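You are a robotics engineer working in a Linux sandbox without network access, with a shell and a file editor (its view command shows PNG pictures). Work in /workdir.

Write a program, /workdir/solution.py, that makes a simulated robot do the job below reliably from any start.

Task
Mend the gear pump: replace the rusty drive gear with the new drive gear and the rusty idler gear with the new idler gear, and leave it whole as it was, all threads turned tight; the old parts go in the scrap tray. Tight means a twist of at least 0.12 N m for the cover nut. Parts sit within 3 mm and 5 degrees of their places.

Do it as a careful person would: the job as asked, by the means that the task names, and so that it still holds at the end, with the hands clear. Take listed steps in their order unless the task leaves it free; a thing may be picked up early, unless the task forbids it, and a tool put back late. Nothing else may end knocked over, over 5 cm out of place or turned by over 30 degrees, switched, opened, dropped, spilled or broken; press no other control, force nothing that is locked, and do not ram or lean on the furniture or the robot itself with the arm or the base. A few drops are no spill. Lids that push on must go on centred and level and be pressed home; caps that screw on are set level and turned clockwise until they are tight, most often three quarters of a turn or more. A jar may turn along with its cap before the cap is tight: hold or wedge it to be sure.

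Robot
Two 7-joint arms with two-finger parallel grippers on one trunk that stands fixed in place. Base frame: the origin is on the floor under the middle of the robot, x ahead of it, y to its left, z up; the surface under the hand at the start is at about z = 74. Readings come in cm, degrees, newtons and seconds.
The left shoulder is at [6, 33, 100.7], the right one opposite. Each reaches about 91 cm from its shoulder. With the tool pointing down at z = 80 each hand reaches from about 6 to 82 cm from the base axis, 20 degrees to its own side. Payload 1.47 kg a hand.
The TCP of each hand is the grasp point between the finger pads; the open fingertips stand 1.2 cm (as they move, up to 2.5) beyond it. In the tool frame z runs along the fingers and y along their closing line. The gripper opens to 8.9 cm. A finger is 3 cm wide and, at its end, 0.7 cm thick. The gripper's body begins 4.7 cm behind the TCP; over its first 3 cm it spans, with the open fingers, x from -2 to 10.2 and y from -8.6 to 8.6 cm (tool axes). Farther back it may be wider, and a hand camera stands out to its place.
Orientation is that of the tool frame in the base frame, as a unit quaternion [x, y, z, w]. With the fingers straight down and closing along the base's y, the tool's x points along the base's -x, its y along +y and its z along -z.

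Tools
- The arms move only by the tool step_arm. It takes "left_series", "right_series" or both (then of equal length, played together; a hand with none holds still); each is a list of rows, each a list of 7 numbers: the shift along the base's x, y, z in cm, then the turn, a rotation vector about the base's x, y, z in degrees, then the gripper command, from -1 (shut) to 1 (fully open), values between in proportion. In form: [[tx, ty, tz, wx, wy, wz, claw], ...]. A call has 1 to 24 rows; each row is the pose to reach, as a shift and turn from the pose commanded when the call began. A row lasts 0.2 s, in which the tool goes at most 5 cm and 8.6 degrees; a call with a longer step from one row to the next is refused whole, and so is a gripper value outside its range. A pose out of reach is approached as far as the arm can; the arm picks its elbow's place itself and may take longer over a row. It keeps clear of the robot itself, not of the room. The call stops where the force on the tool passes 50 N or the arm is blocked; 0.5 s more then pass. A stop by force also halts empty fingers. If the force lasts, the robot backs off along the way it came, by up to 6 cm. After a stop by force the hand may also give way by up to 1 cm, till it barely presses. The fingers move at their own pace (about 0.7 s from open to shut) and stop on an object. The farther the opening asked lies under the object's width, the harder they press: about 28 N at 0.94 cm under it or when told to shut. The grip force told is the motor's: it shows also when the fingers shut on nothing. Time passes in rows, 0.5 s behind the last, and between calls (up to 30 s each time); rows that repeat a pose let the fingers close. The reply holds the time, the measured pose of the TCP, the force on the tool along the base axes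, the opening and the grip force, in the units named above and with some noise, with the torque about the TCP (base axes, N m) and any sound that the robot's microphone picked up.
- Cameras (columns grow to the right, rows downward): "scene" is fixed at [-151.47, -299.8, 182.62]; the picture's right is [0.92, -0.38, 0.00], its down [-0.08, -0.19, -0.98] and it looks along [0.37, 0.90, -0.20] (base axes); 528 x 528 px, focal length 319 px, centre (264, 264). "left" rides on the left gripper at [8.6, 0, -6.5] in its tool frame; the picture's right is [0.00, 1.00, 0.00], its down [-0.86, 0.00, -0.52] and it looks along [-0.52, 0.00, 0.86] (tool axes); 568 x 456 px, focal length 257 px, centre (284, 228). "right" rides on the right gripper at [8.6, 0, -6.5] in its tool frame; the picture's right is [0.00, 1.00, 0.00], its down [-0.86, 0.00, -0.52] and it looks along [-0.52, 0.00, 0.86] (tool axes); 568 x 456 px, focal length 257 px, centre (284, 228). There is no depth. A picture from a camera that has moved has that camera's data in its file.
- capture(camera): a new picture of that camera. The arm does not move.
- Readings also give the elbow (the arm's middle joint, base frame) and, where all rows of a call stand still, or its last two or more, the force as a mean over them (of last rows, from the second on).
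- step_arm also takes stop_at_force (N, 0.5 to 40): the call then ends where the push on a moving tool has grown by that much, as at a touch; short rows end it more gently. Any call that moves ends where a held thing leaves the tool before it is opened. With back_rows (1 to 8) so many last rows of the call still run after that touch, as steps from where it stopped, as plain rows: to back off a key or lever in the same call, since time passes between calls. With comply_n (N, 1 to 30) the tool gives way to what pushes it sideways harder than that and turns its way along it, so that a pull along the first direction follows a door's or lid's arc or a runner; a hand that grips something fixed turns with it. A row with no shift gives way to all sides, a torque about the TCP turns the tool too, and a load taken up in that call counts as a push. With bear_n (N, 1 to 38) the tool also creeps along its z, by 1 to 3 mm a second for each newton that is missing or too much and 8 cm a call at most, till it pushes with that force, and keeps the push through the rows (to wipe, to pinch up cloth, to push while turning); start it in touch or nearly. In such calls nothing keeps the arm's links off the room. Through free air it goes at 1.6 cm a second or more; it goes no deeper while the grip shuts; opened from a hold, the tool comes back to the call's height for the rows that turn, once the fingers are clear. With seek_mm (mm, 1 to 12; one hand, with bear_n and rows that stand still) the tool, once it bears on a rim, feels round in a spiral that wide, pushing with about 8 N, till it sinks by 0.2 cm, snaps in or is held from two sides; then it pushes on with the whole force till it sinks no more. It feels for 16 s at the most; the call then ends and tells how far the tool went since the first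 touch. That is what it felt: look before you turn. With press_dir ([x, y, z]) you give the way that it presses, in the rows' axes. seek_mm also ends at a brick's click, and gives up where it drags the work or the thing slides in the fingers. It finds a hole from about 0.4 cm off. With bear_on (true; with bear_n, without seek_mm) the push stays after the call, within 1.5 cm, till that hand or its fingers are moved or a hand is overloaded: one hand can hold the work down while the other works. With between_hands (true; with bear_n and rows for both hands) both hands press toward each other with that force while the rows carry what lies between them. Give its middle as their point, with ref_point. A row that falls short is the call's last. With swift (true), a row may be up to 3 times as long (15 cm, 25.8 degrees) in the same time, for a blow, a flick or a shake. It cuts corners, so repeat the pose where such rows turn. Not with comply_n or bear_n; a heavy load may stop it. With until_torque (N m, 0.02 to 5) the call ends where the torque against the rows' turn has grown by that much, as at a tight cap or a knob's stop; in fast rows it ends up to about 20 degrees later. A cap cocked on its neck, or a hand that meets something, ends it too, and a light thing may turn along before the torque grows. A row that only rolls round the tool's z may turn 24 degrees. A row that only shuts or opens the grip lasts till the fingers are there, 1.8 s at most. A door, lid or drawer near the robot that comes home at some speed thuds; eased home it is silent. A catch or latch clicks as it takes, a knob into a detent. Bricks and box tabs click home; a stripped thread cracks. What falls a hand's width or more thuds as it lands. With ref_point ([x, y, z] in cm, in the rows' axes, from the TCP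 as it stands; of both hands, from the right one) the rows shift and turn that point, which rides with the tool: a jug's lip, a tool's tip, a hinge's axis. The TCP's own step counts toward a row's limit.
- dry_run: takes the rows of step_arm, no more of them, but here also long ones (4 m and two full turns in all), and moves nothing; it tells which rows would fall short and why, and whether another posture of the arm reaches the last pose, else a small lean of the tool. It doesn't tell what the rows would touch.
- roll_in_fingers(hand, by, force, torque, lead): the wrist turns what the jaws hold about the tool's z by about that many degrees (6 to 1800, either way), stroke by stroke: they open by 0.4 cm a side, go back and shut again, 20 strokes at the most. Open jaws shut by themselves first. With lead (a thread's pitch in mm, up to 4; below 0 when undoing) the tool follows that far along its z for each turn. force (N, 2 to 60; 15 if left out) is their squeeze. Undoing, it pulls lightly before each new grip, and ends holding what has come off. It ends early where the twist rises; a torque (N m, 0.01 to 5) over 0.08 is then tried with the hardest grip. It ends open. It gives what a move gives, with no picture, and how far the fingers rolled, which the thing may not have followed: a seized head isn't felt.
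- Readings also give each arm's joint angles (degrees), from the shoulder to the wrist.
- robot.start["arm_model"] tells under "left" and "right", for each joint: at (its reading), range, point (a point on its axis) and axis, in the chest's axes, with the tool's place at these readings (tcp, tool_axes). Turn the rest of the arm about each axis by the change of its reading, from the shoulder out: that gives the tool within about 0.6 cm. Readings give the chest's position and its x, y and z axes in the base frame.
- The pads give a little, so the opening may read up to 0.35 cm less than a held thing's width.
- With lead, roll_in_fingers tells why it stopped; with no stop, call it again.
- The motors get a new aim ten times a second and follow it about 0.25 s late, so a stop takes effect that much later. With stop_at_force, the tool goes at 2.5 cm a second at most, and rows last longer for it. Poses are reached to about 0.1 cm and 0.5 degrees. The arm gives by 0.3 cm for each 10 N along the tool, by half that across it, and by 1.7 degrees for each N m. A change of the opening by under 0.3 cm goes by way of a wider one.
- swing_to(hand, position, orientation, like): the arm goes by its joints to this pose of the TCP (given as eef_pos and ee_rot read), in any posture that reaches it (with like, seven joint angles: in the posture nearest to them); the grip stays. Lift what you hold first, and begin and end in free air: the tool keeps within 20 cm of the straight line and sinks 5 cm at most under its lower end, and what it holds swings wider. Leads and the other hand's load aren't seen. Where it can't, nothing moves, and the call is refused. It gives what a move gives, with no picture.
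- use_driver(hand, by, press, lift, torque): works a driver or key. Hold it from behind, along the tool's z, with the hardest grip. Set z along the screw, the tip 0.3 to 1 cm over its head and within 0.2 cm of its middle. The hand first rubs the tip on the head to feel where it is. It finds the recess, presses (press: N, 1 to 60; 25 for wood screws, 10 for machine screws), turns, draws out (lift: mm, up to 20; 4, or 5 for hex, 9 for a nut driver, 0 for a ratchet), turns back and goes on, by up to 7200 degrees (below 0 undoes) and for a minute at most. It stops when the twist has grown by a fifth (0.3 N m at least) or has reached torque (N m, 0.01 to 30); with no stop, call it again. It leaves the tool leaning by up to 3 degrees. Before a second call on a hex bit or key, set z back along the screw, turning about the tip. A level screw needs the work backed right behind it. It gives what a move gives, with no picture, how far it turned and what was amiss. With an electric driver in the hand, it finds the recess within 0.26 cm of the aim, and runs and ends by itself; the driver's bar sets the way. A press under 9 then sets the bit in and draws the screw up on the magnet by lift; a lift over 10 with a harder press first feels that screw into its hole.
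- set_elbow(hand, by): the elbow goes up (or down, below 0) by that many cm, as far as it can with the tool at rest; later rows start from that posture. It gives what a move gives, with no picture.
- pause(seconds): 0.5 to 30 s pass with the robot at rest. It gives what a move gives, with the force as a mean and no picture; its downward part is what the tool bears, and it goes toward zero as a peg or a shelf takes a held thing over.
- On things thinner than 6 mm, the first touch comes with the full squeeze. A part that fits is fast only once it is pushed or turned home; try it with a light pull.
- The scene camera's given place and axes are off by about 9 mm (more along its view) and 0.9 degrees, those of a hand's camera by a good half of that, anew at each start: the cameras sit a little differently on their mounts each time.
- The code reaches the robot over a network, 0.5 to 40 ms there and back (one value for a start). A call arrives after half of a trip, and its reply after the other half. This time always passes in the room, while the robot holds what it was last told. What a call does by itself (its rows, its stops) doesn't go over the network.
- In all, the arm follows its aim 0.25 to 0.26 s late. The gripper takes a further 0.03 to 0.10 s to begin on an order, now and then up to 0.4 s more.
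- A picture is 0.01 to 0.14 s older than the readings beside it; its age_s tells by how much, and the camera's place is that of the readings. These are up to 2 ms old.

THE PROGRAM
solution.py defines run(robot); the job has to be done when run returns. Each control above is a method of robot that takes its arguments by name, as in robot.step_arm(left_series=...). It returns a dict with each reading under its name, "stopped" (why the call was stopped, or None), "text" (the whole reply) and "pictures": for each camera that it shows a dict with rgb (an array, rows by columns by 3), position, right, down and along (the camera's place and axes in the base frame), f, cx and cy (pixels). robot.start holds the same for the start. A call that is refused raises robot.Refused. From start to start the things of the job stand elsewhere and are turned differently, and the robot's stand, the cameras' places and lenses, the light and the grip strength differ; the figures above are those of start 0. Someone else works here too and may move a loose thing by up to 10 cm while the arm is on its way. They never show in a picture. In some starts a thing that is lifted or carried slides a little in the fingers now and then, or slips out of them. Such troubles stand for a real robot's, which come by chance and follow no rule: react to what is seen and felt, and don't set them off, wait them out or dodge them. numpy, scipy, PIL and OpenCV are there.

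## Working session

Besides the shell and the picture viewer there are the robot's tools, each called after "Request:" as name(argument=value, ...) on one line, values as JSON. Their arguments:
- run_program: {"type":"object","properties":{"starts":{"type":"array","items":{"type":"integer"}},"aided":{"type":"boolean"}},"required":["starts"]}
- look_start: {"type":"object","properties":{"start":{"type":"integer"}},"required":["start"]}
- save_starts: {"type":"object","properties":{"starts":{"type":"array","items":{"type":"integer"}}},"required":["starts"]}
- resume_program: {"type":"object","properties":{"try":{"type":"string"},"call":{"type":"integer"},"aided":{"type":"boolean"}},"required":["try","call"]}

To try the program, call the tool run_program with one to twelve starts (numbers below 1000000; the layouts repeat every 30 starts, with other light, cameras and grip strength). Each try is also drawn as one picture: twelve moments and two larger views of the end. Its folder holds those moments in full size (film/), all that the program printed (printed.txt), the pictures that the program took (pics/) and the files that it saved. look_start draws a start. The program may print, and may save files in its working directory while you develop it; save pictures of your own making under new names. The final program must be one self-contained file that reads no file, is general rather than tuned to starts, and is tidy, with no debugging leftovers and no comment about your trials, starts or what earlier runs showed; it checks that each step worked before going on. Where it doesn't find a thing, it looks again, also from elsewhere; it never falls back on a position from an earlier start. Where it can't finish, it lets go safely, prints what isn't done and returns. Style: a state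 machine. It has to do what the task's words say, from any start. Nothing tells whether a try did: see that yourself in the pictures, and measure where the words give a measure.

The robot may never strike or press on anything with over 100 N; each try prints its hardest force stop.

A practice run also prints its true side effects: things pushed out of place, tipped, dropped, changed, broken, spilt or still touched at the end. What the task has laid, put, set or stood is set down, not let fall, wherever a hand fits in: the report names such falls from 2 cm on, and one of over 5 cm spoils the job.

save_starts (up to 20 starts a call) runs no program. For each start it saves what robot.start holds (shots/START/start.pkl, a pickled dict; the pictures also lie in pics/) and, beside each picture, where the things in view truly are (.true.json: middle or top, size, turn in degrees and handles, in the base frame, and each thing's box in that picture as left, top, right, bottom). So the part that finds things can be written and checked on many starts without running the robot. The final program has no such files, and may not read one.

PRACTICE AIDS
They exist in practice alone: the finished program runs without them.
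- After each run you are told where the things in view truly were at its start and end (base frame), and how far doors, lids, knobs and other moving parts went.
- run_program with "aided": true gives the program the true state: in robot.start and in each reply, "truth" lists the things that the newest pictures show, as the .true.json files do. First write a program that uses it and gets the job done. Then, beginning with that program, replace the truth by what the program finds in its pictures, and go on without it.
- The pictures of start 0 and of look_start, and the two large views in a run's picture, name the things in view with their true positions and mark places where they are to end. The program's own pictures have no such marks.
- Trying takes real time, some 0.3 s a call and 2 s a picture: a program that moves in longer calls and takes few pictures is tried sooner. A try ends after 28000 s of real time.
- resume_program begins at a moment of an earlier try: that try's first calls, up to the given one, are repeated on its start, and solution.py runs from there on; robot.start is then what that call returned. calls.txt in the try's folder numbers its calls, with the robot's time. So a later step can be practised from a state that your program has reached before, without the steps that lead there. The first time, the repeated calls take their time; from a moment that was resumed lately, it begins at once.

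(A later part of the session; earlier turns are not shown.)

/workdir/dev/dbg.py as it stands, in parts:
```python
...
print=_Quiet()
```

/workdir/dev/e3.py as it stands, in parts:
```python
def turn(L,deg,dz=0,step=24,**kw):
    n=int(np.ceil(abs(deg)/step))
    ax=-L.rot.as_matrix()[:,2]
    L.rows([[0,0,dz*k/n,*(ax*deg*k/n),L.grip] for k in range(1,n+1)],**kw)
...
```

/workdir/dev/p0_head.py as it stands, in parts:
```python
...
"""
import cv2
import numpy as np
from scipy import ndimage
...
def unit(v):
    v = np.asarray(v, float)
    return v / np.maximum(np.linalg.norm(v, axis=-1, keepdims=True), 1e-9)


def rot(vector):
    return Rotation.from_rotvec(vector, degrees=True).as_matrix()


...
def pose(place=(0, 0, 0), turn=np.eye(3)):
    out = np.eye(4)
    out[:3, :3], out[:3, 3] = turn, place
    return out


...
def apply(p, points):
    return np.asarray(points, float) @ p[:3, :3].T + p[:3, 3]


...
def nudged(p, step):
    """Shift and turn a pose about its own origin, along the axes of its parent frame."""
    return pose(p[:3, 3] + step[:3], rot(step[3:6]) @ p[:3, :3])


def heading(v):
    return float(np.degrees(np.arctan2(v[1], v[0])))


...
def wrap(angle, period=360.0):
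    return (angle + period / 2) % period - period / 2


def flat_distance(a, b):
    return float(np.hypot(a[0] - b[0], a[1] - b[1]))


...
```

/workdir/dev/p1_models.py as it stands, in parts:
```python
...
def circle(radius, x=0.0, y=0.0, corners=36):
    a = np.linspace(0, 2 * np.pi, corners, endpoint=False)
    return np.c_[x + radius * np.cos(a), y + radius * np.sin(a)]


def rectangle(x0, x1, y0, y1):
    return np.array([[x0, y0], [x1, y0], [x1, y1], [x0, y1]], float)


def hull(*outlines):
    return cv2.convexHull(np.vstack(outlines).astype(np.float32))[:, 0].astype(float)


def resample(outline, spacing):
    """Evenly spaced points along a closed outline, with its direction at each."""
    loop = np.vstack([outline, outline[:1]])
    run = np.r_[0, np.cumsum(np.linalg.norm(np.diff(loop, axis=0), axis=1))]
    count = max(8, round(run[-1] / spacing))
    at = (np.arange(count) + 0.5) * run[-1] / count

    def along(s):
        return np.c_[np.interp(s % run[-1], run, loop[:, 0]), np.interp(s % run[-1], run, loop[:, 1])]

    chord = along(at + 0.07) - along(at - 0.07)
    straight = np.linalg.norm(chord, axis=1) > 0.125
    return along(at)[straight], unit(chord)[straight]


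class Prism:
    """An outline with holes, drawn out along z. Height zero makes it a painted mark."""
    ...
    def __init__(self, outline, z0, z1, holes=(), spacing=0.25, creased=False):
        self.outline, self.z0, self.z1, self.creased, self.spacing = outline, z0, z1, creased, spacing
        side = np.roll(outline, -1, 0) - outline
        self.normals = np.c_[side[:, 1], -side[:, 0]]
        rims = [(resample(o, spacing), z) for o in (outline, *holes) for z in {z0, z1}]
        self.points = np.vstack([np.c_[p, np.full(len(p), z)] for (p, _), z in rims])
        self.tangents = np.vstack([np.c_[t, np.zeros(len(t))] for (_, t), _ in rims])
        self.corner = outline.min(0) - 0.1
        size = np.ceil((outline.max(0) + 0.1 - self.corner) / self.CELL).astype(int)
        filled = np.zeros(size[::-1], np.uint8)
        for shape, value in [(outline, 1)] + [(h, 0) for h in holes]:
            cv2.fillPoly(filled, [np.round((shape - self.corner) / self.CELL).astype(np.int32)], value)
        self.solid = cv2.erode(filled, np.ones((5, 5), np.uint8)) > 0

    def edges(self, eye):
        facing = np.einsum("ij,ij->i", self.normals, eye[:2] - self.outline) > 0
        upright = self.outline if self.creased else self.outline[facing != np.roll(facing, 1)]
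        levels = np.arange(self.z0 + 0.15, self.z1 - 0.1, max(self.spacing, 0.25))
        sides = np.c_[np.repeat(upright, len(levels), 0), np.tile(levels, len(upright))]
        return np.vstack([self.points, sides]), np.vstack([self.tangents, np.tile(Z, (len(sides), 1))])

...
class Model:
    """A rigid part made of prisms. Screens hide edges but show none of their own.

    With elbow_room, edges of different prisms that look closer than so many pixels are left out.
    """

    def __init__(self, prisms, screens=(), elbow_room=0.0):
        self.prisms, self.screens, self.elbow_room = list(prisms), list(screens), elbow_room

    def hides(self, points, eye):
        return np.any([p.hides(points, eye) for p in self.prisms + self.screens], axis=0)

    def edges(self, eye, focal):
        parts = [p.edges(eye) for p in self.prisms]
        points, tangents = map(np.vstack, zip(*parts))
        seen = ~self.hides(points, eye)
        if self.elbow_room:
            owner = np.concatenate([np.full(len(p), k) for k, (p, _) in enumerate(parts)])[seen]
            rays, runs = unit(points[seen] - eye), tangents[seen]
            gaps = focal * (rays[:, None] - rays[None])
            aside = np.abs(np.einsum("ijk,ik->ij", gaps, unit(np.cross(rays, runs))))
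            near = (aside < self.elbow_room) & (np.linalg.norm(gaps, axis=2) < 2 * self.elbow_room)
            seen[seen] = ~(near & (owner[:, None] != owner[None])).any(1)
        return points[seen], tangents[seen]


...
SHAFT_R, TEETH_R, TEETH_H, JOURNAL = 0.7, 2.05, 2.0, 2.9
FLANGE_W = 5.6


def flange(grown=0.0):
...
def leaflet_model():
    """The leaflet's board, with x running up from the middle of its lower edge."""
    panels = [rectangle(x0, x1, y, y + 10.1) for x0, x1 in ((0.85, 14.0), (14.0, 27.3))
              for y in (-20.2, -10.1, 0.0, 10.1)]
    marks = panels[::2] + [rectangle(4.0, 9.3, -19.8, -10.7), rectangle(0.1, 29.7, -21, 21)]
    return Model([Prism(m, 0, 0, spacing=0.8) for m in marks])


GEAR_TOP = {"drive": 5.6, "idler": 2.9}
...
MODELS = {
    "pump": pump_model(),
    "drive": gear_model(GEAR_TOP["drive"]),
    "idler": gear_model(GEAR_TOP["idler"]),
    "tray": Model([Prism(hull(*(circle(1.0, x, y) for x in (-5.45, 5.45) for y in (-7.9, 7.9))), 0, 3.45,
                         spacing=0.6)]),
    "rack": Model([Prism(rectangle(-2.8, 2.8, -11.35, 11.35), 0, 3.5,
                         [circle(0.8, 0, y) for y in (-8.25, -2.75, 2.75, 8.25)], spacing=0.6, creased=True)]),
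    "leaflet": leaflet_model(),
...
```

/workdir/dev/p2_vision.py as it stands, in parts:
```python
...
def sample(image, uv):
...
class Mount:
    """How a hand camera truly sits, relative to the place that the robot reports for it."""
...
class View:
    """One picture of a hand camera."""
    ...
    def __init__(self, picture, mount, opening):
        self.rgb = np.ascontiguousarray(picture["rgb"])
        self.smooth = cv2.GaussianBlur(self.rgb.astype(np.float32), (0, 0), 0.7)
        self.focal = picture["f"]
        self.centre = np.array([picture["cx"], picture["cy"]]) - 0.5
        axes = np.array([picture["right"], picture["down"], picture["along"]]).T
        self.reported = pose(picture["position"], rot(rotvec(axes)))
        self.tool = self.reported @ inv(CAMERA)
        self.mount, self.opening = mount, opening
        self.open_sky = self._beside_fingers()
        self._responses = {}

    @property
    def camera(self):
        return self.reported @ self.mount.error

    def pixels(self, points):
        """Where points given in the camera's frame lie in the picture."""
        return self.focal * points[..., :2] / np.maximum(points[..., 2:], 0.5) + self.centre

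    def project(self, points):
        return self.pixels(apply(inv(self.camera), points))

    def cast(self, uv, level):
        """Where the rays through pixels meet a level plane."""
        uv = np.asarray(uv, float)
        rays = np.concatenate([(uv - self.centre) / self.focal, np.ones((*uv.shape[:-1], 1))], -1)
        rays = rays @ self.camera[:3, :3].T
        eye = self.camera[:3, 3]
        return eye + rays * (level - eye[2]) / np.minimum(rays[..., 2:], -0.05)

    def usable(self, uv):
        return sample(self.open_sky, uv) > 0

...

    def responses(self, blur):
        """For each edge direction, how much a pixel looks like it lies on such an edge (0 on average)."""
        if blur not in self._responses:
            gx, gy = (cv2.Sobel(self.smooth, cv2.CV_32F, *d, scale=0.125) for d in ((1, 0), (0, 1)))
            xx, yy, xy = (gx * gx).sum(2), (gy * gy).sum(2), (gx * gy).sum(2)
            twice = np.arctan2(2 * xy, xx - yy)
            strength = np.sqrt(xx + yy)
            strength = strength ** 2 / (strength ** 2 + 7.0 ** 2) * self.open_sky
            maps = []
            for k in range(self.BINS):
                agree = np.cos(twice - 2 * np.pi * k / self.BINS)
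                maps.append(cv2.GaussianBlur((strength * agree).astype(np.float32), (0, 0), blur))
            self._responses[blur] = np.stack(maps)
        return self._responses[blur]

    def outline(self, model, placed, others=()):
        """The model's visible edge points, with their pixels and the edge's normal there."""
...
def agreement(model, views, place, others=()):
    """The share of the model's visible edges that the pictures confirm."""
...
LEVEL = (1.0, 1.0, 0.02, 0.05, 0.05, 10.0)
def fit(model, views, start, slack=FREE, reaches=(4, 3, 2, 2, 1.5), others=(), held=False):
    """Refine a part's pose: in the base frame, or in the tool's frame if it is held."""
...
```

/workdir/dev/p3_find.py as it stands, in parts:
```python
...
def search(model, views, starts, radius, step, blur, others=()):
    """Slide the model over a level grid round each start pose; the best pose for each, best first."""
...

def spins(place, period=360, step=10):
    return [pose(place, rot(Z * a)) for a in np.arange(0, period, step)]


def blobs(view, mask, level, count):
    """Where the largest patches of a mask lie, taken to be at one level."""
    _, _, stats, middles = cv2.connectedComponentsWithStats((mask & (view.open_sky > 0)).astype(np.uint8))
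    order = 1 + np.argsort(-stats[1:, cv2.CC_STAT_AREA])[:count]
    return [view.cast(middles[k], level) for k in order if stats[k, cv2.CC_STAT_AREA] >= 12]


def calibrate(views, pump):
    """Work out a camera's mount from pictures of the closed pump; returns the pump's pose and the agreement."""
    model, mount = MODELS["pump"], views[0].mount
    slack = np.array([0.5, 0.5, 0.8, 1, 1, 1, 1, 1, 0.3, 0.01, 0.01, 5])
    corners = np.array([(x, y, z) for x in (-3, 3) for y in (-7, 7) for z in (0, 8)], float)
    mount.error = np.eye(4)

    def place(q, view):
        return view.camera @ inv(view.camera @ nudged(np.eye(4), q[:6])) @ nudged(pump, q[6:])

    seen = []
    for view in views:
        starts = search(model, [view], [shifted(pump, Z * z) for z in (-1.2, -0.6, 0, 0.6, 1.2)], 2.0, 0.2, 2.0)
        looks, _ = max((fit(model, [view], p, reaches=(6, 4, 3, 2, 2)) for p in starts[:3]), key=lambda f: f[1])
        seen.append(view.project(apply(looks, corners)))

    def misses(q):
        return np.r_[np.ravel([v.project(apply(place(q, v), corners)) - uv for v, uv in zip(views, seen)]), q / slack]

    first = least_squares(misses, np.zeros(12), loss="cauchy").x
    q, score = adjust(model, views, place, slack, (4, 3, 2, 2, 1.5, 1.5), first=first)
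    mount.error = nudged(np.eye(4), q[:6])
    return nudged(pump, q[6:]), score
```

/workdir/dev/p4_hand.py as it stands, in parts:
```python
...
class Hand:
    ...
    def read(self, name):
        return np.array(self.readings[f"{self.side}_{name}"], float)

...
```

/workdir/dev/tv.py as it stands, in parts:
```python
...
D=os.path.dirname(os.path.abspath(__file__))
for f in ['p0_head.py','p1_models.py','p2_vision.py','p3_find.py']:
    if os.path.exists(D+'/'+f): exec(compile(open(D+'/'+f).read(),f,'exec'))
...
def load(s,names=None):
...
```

View /workdir/v/a.png

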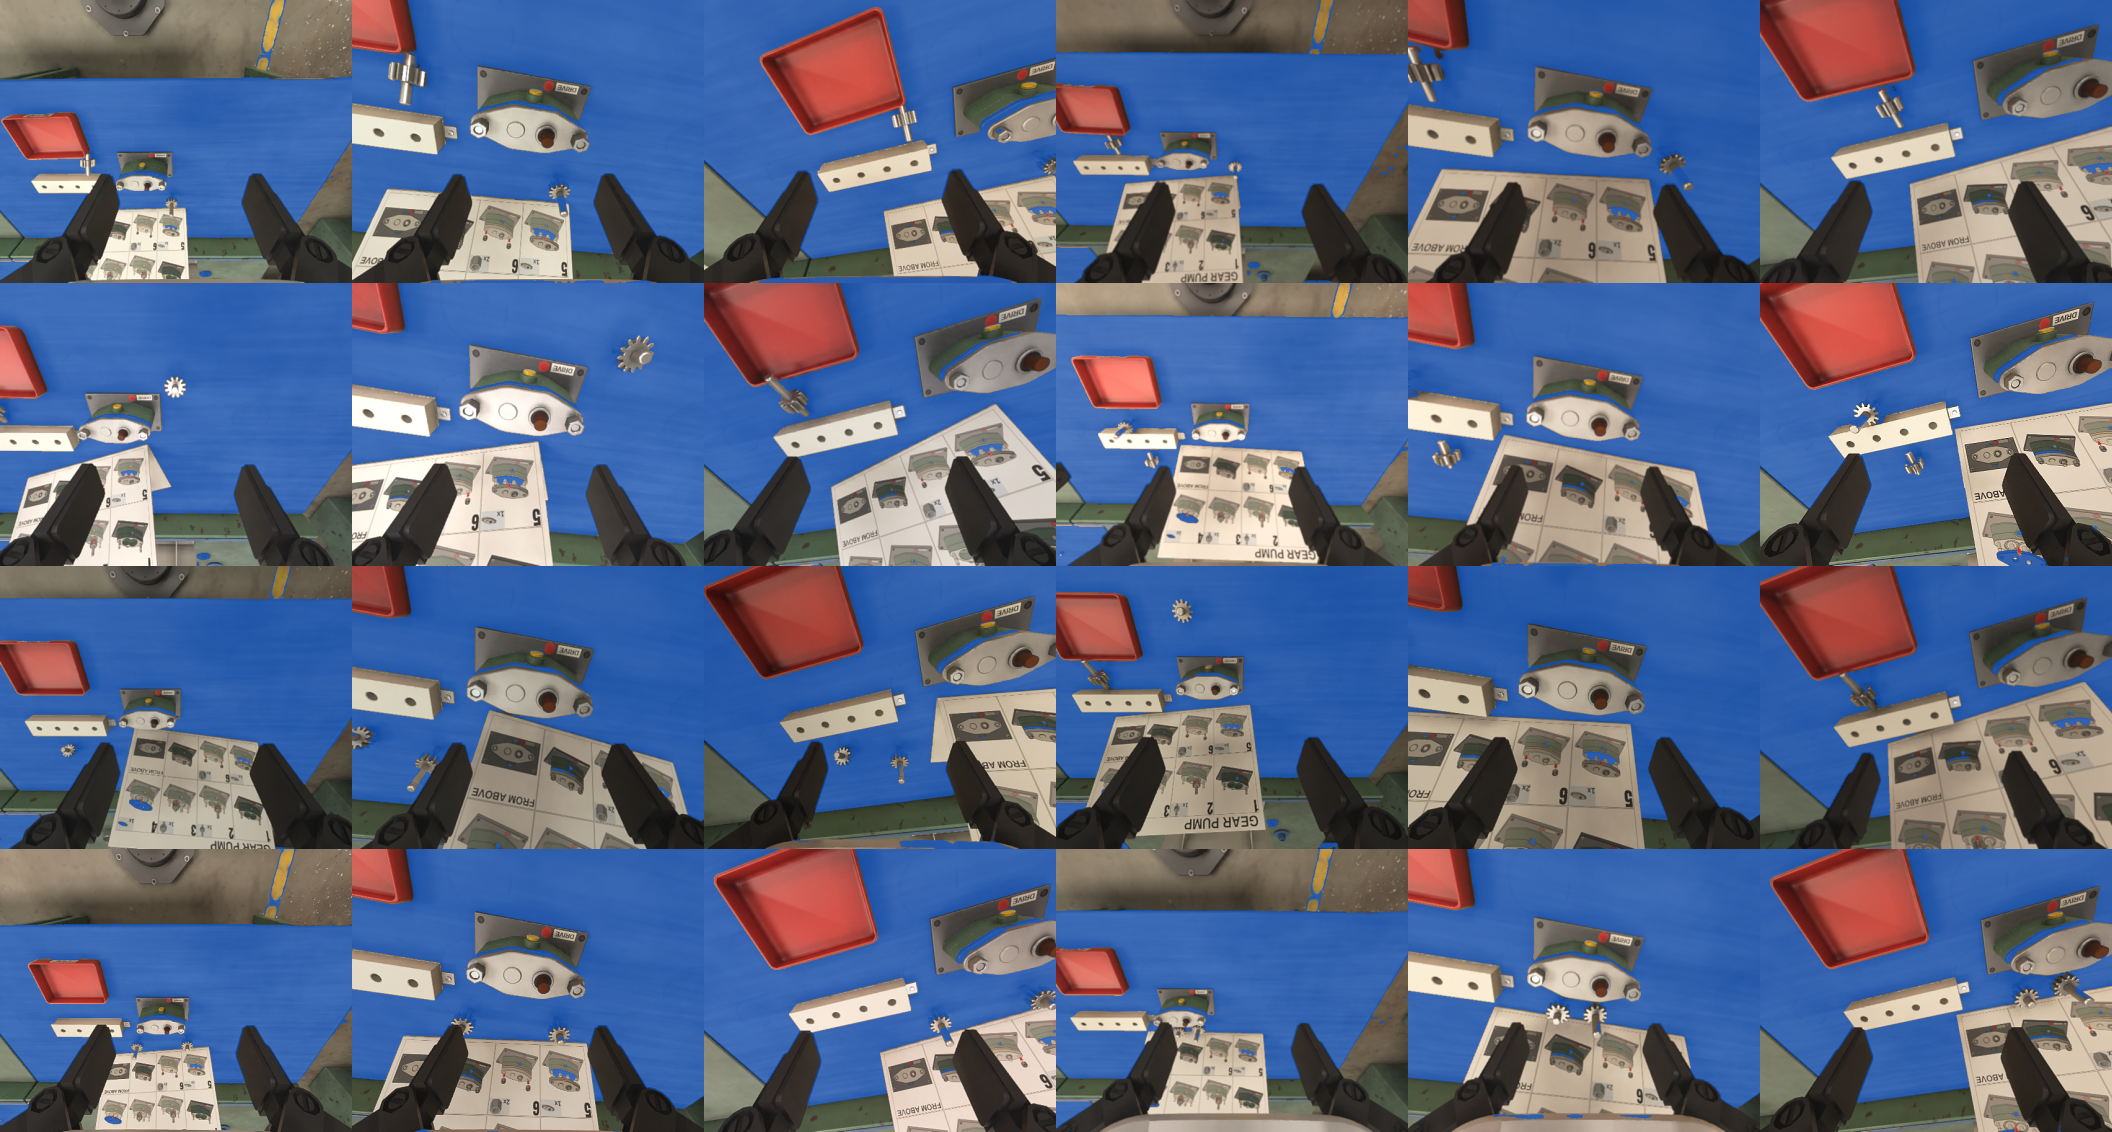

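```bash
cd /workdir/dev; python3 - <<'E'
s=open('p1_models.py').read()
s=s.replace('''        side = np.roll(outline, -1, 0) - outline
        self.normals = np.c_[side[:, 1], -side[:, 0]]
''','''        self.normals = outward(outline)
        self.envelope = hull(outline)
''')
s=s.replace('''def resample(''','''def outward(outline):
    side = np.roll(outline, -1, 0) - outline
    return unit(np.c_[side[:, 1], -side[:, 0]])


def resample(''')
s=s.replace('''    def edges(self, eye):
        facing''','''    @property
    def corners(self):
        return np.array([(x, y, z) for x, y in self.envelope for z in (self.z0, self.z1)])

    def distance(self, points):
        """About how far points lie outside the prism's envelope."""
        normals = outward(self.envelope)
        aside = (points[:, :2] @ normals.T - (normals * self.envelope).sum(1)).max(1)
        above = np.maximum(self.z0 - points[:, 2], points[:, 2] - self.z1)
        return np.hypot(aside.clip(0), above.clip(0)) + np.maximum(aside, above).clip(None, 0)

    def edges(self, eye):
        facing''')
s=s.replace('''    With elbow_room, edges of different prisms that look closer than so many pixels are left out.
    """

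    def __init__(self, prisms, screens=(), elbow_room=0.0):
        self.prisms, self.screens, self.elbow_room = list(prisms), list(screens), elbow_room
''','''    With elbow_room, edges of different prisms that look closer than so many pixels are left out.
    The hands keep clear of its solids.
    """

    def __init__(self, prisms, screens=(), elbow_room=0.0, solids=()):
        self.prisms, self.screens, self.elbow_room = list(prisms), list(screens), elbow_room
        self.solids = list(solids) or [p for p in self.prisms + self.screens if p.z1 > p.z0]
        self.corners = np.vstack([p.corners for p in self.solids])

    def distance(self, points):
        return np.min([p.distance(points) for p in self.solids], axis=0)
''')
s=s.replace('''    return Model([Prism(m, 0, 0, spacing=0.8) for m in marks])
''','''    return Model([Prism(m, 0, 0, spacing=0.8) for m in marks], solids=[Prism(marks[-1], -5, 0)])


def tray_model():
    rim = hull(*(circle(1.0, x, y) for x in (-5.45, 5.45) for y in (-7.9, 7.9)))
    walls = [rectangle(x, x + 0.4, -9, 9) for x in (-6.5, 6.1)] + [rectangle(-6.5, 6.5, y, y + 0.4) for y in (-9, 8.6)]
    return Model([Prism(rim, TRAY_H, TRAY_H, spacing=0.5), Prism(rim, 0, 0, spacing=1.0)],
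                 [Prism(w, 0, TRAY_H - 0.05) for w in walls] + [Prism(rim, 0, TRAY_FLOOR)])
''')
i=s.index('    "tray": Model('); j=s.index('    "rack"')
s=s[:i]+'    "tray": tray_model(),\n'+s[j:]
s=s.replace("FLANGE_W = 5.6\n","FLANGE_W = 5.6\nTRAY_H, TRAY_FLOOR = 3.45, 0.4\n")
s=s.replace('''spacing=0.6, creased=True)]),''','''spacing=0.6, creased=True)],
                  [Prism(rectangle(-1, 1, -13.2, 13.2), 0, 0.4)]),''')
open('p1_models.py','w').write(s)

s=open('p2_vision.py').read()
s=s.replace('''        self._responses = {}

''','''        self._responses = {}
        red, green, blue = np.moveaxis(np.log(cv2.GaussianBlur(self.smooth, (0, 0), 0.8) + 8), 2, 0)
        self.warmth, self.purple = red - blue, red + blue - 2 * green

''',1)
s=s.replace('''    def responses(self, blur):''','''    @cached_property
    def wood(self):
        """The pixels that have the colour of the bench top."""
        likely = (self.open_sky > 0) & (self.warmth > 0.35) & (np.abs(self.purple) < 0.3)
        if not likely.any():
            return likely
        warmth, purple = np.median(self.warmth[likely]), np.median(self.purple[likely])
        like = (self.warmth > 0.7 * warmth) & (np.abs(self.purple - purple * self.warmth / warmth) < 0.16)
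        return like & (self.open_sky > 0)

    def covered(self, things, margin):
        """The pixels that lie on or near these things."""
        mask = np.zeros(self.rgb.shape[:2], np.uint8)
        for model, where in things:
            for solid in model.solids:
                uv = self.project(apply(where, solid.corners))
                cv2.fillConvexPoly(mask, np.round(hull(uv)).astype(np.int32), 1)
        return cv2.dilate(mask, np.ones((2 * margin + 1, 2 * margin + 1), np.uint8)) > 0

    def responses(self, blur):''')
open('p2_vision.py','w').write(s)
s=open('p0_head.py').read()
s=s.replace("import cv2\n","from functools import cached_property\n\nimport cv2\n")
open('p0_head.py','w').write(s)

s=open('p3_find.py').read()
i=s.index('def spins'); j=s.index('def calibrate')
s=s[:i]+'''def blobs(views, mask_of, level, count):
    """Where the largest patches of a mask lie in each picture, taken to be at one level."""
    spots = []
    for view in views:
        mask = cv2.morphologyEx((mask_of(view) & (view.open_sky > 0)).astype(np.uint8), cv2.MORPH_OPEN, np.ones((3, 3)))
        _, _, stats, middles = cv2.connectedComponentsWithStats(mask)
        for k in 1 + np.argsort(-stats[1:, cv2.CC_STAT_AREA])[:count]:
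            spot = view.cast(middles[k], level)
            if stats[k, cv2.CC_STAT_AREA] >= 30 and all(flat_distance(spot, s) > 3 for s in spots):
                spots.append(spot)
    return spots


def green(view):
    return view.purple < -0.25


def red(view):
    return (view.purple > 0.35) & (view.warmth > 0.5)


def white(view):
    light = view.smooth.min(2)
    return ~view.wood & (light > 1.15 * np.median(light[view.wood]))


def find_fixture(name, views, level):
    """Find the pump, the tray, the rack or the leaflet; returns its pose and the agreement."""
    colour, height, count, radius, yaws, tilt = {
        "pump": (green, 4, 4, 6, range(0, 360, 15), 0),
        "tray": (red, 2, 1, 6, range(-90, 90, 10), 0),
        "rack": (white, 3.5, 4, 8, range(-90, 90, 10), 0),
        "leaflet": (white, 0, 2, 24, range(-42, 43, 6), -63)}[name]
    model, found = MODELS[name], [(np.eye(4), 0.0)]
    turns = [rot(Z * yaw) @ rot(Y * tilt) for yaw in yaws]
    for spot in blobs(views, colour, level + height, count):
        if not within_bench(spot):
            continue
        starts = [pose((spot[0], spot[1], level), turn) for turn in turns]
        for rough in search(model, views, starts, radius, 0.75, 3.0)[:3]:
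            near = [nudged(rough, np.r_[0, 0, 0, Z * a]) for a in (-5, -2.5, 0, 2.5, 5)]
            better = search(model, views, near, 1.5, 0.3, 2.0)[0]
            found.append(fit(model, views, better, LEVEL, (6, 4, 3, 2, 2)))
    return max(found, key=lambda f: f[1])


BENCH_X, BENCH_Y = np.arange(20, 95, 0.5), np.arange(-55, 55, 0.5)


def within_bench(spot):
    return BENCH_X[0] < spot[0] < BENCH_X[-1] + 15 and BENCH_Y[0] < spot[1] < BENCH_Y[-1]


def bench_grid(level):
    return np.stack([*np.meshgrid(BENCH_X, BENCH_Y, indexing="ij"), np.full((len(BENCH_X), len(BENCH_Y)), level)], -1)


def bare_bench(views, level):
    """For each cell of the bench grid, how far the pictures show bare wood all round it."""
    grid = bench_grid(level)
    bare = np.any([sample(ndimage.binary_erosion(v.wood, iterations=2).astype(np.uint8), v.project(grid))
                   for v in views], axis=0)
    return 0.5 * ndimage.distance_transform_edt(np.pad(bare, 1))[1:-1, 1:-1], bare


def strangers(views, known, level):
    """Spots on the bench where something shows that is neither wood nor a known thing, plainest first."""
    grid = bench_grid(level)
    regions, _ = ndimage.label(bare_bench(views, level)[0] > 0.6)
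    cells = np.argwhere(regions == 1 + np.bincount(regions.ravel())[1:].argmax())
    bench = cv2.fillConvexPoly(np.zeros(regions.shape, np.uint8), hull(cells[:, ::-1]).astype(np.int32), 1)
    edge = grid[tuple(hull(cells).astype(int).T)]
    masks = []
    for view in views:
        sees = (view.open_sky > 0) & ~view.covered(known, 3 if view.mount.known else 8)
        masks.append(np.dstack([sees & ~view.wood, sees]).astype(np.float32))
    strength = np.zeros(regions.shape)
    for height in (1.0, 2.2, 3.6, 4.8):
        total = sum(sample(m, v.project(grid + Z * height)) for v, m in zip(views, masks))
        odd, seen = np.moveaxis(cv2.GaussianBlur(total, (0, 0), 1.8), 2, 0)
        strength = np.maximum(strength, odd / (seen + 0.7))
    strength *= ndimage.binary_erosion(bench, iterations=6)
    peaks = np.argwhere((strength == ndimage.maximum_filter(strength, 11)) & (strength > 0.12))
    return [(grid[i, j], strength[i, j]) for i, j in sorted(peaks, key=lambda p: -strength[tuple(p)])]


def resting(model, turn, spot):
    """The pose of a part so turned that rests on the level of the spot."""
    return pose(spot - Z * (model.corners @ turn[2]).min(), turn)


def evidence(model, views, placed, others):
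    """How much more the pictures confirm of a part's edges than chance would."""
    count = sum(view.usable(view.outline(model, placed, others)[1]).sum() for view in views)
    return count * (agreement(model, views, lambda view: placed, others) - 0.3)


def find_gear(kind, views, spot, radius, others):
    """The best pose for a gear near a spot, whether it stands, leans or lies."""
    model = MODELS[kind]
    tilts = (65, 90, 90 + np.degrees(np.arctan2(TEETH_R - SHAFT_R, GEAR_TOP[kind] - TEETH_H / 2)))
    upright = [resting(model, rot(Z * phase), spot) for phase in range(0, 30, 6)]
    lying = [resting(model, rot(Z * yaw) @ rot(Y * tilt) @ rot(Z * 15), spot)
             for tilt in tilts for yaw in range(0, 360, 15)]
    found = [fit(model, views, p, LEVEL, others=others)
             for p in search(model, views, upright, radius, 0.2, 1.3)[:2]]
    for rough in search(model, views, lying, radius, 0.35, 2.0)[:4]:
        near = [nudged(rough, np.r_[0, 0, 0, Z * a]) @ pose(turn=rot(Z * phase))
                for a in (-5, 0, 5) for phase in (-10, 0, 10)]
        found.append(fit(model, views, search(model, views, near, 0.6, 0.15, 1.3, others)[0], others=others))
    return max(found, key=lambda f: f[1])


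'''+s[j:]
open('p3_find.py','w').write(s)
E
cat > t4.py <<'E'
from tv import *
def truth(s):
    T={}
    for f in glob.glob(f'../shots/{s}/pics/*.true.json'):
        d=json.load(open(f)); d=d if isinstance(d,list) else d['things']
        for t in d: T[t['name']]=t
    return T
if __name__=='__main__':
  for s in range(30):
    st=pickle.load(open(f'../shots/{s}/start.pkl','rb')); T=truth(s)
    V=[View(st['pictures'][n],Mount(),8.9) for n in ('left','right')]
    out=[]; t=time.time(); c=np.array(T['pump cover']['centre'])
    l=T['leaflet']; Rz=rot(Z*(l['yaw']+90))
    tr={'pump':(c,0),'tray':(T['scrap tray']['centre'],T['scrap tray']['yaw']+90),'rack':(c+[7,-26,0],0),'leaflet':(np.r_[l['centre'][:2],74]-Rz[:,0]*19.3/2,l['yaw']+90)}
    for n in tr:
        r=[find_fixture(n,[v],74) for v in V]
        out.append(n+' '+' '.join('%4.1f %4.0f %.2f'%(flat_distance(P[:3,3],tr[n][0]),wrap(heading(P[:3,1])-90-tr[n][1]),sc) for P,sc in r))
    print(s,' | '.join(out),round(time.time()-t),flush=True)
E
python3 t4.py
```

```text
Traceback (most recent call last):
  File "/workdir/dev/t4.py", line 13, in <module>
    l=T['leaflet']; Rz=rot(Z*(l['yaw']+90))
      ~^^^^^^^^^^^
KeyError: 'leaflet'
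```

```bash
cd /workdir/dev; sed -i "s/l=T\['leaflet'\];/l=T.get('leaflet',{'yaw':-90,'centre':[0,0,0]});/" t4.py; timeout 570 python3 t4.py
```

```text
0 pump  0.3   -1 0.73  0.7   -1 0.61 | tray  0.7   -0 0.70  1.3   -0 0.79 | rack  0.7   -0 0.70  0.9   -0 0.68 | leaflet 81.8   -1 0.29 78.5    6 0.32 5
1 pump  0.5   -1 0.74  0.9   -0 0.69 | tray  0.7    0 0.73  0.5    0 0.57 | rack 25.3   -0 0.38  0.7    1 0.76 | leaflet 95.5    4 0.55 93.9    3 0.60 4
2 pump  0.1    1 0.77  1.5    2 0.46 | tray  2.0    1 0.61  0.6    0 0.66 | rack  0.5    1 0.69  0.4    1 0.50 | leaflet 79.7    2 0.60 79.6    4 0.40 5
3 pump  0.3   -0 0.72  0.2   -1 0.65 | tray  1.9   -1 0.67  0.3   -1 0.41 | rack  0.5   -0 0.72  0.5   -0 0.71 | leaflet 10.8   -3 0.34  9.8   -1 0.33 4
4 pump  0.6   -0 0.72  0.3   -1 0.71 | tray  0.5   -0 0.79  0.2    1 0.65 | rack  0.7    0 0.68  0.3   -0 0.74 | leaflet 79.8   -3 0.42 77.7   -3 0.70 4
5 pump  0.6    0 0.81  0.6   -0 0.67 | tray  1.9    0 0.61  1.0    0 0.67 | rack  0.5    0 0.71  0.8    0 0.73 | leaflet 82.4   -3 0.62 83.6   -3 0.67 5
6 pump  1.0   -0 0.71  0.3   -0 0.63 | tray  1.3   -0 0.73  0.3    0 0.60 | rack  1.3    0 0.65  0.1    0 0.70 | leaflet 49.3   -5 0.27  0.1   -0 0.53 4
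7 pump  0.8   -1 0.64 56.1  173 0.56 | tray  1.7    1 0.61  0.9    0 0.51 | rack  0.9    0 0.67  1.1    1 0.57 | leaflet 97.8    1 0.27 80.3    2 0.46 4
8 pump  0.7    0 0.64  0.6   -0 0.63 | tray  3.3   -0 0.50  0.4    0 0.79 | rack  1.4    0 0.62 35.1    3 0.37 | leaflet 111.3    1 0.40 88.0   -7 0.44 4
9 pump 56.5 -180 0.50  0.9   -1 0.67 | tray  1.2    1 0.60  0.7    0 0.66 | rack  1.8   -0 0.48 21.5  -85 0.38 | leaflet 86.8   -4 0.33 83.7   -4 0.54 5
10 pump  0.7   -0 0.65  0.2   -1 0.65 | tray  1.1    0 0.63  0.1    1 0.49 | rack  1.1    0 0.62  0.2   -0 0.74 | leaflet  1.2    1 0.42  0.2    0 0.53 5
11 pump  0.3   -1 0.58  1.1   -1 0.67 | tray  2.6  -91 0.50  0.9    0 0.80 | rack  1.8    0 0.59  1.0    0 0.69 | leaflet 88.9    4 0.30 89.4   12 0.31 5
12 pump  0.6    0 0.61  0.7   -1 0.61 | tray  1.7   -0 0.49  0.4    0 0.76 | rack  1.2   -0 0.57  1.0    0 0.66 | leaflet 85.1   -0 0.58 130.4    3 0.34 5
13 pump  0.7   -0 0.76  0.9   -0 0.68 | tray  1.0   -1 0.53  0.7    0 0.71 | rack  0.9   -0 0.67  0.6    1 0.66 | leaflet  9.5   -1 0.38  0.6    1 0.60 5
14 pump  0.7    0 0.66  0.4   -0 0.61 | tray  1.1    0 0.65  0.3    0 0.41 | rack  1.2    0 0.61  0.1    0 0.73 | leaflet 85.3   -7 0.55 89.1   -6 0.27 5
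15 pump  0.7   -0 0.67  1.0   -1 0.54 | tray  1.5    0 0.55  0.6   -0 0.82 | rack  1.1    1 0.63  1.0   -0 0.66 | leaflet 90.1    7 0.54 92.0    4 0.47 5
16 pump  0.8   -0 0.79 70.7  166 0.50 | tray  0.8   -0 0.69  1.0   -0 0.82 | rack  0.7   -0 0.66  1.2   -1 0.56 | leaflet 12.4   -4 0.24 10.7   -1 0.36 5
17 pump  0.9    0 0.65 48.8  180 0.53 | tray  1.8    0 0.60  0.5   -0 0.72 | rack  0.8    1 0.60 34.7  -84 0.41 | leaflet 91.7   10 0.59 93.1    4 0.54 5
18 pump  1.0   -1 0.64  0.8    0 0.69 | tray  0.8   -0 0.57  1.0    0 0.81 | rack  1.0   -0 0.62 24.5  -79 0.46 | leaflet 34.4  -14 0.21  0.4    1 0.58 5
19 pump 71.6 -169 0.49  0.7   -1 0.68 | tray  2.4  -91 0.63  0.4    0 0.45 | rack  1.9   -0 0.49  0.6   -0 0.65 | leaflet 96.4   -3 0.38 94.0   -1 0.31 4
20 pump  0.9    0 0.77  0.2    0 0.58 | tray  0.9    0 0.76  0.7   -1 0.80 | rack  1.1    0 0.73  0.3   -1 0.66 | leaflet 82.3    5 0.47 86.5    4 0.42 6
21 pump 69.4 -175 0.58  0.7   -1 0.70 | tray  0.9   -0 0.61  0.3    1 0.67 | rack  1.3    0 0.67  0.4   -0 0.76 | leaflet  1.2    0 0.49 47.8  -10 0.33 4
22 pump  0.5    0 0.72  1.6    1 0.43 | tray  0.6    0 0.57  0.3    1 0.37 | rack  1.0    1 0.72  1.1    0 0.51 | leaflet 90.5   -0 0.38 85.7   -5 0.40 4
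23 pump  0.6   -1 0.72  0.6   -1 0.70 | tray  0.7   -1 0.78  0.9    3 0.43 | rack  0.7   -0 0.64  0.9   -0 0.71 | leaflet 81.4  -12 0.26 76.3  -10 0.54 4
24 pump  0.2    0 0.76  0.6   -1 0.70 | tray  0.1    0 0.78  0.5    1 0.69 | rack  0.4    0 0.65  0.4    1 0.71 | leaflet 84.2   11 0.54 83.2    9 0.33 4
25 pump  0.5   -0 0.68  0.6   -1 0.68 | tray  0.6   -1 0.44  0.2   -0 0.82 | rack  0.7    0 0.65  0.6   -0 0.64 | leaflet 116.5  -16 0.21 84.2   -3 0.68 3
26 pump  0.5    0 0.65  0.3   -1 0.62 | tray  0.9    1 0.66  0.6   -0 0.78 | rack  1.8    1 0.60  0.3   -1 0.65 | leaflet 99.2   -3 0.24 88.9    1 0.63 4
27 pump 54.2  179 0.53  0.8    1 0.62 | tray  0.6   -1 0.63  0.2    0 0.77 | rack  0.6   -1 0.69  0.9    1 0.62 | leaflet 92.8    6 0.62  9.7    0 0.00 3
28 pump  0.6   -0 0.75  0.8    0 0.65 | tray  0.7    0 0.74  1.1    1 0.67 | rack 30.6    5 0.32 29.7  -85 0.35 | leaflet  0.3    0 0.52  1.2    1 0.48 3
29 pump  0.2    0 0.79  0.3   -0 0.64 | tray  2.2    0 0.67  0.3    0 0.75 | rack  0.6    1 0.66  0.5    0 0.66 | leaflet 85.0    7 0.51 125.3    5 0.31 5
```

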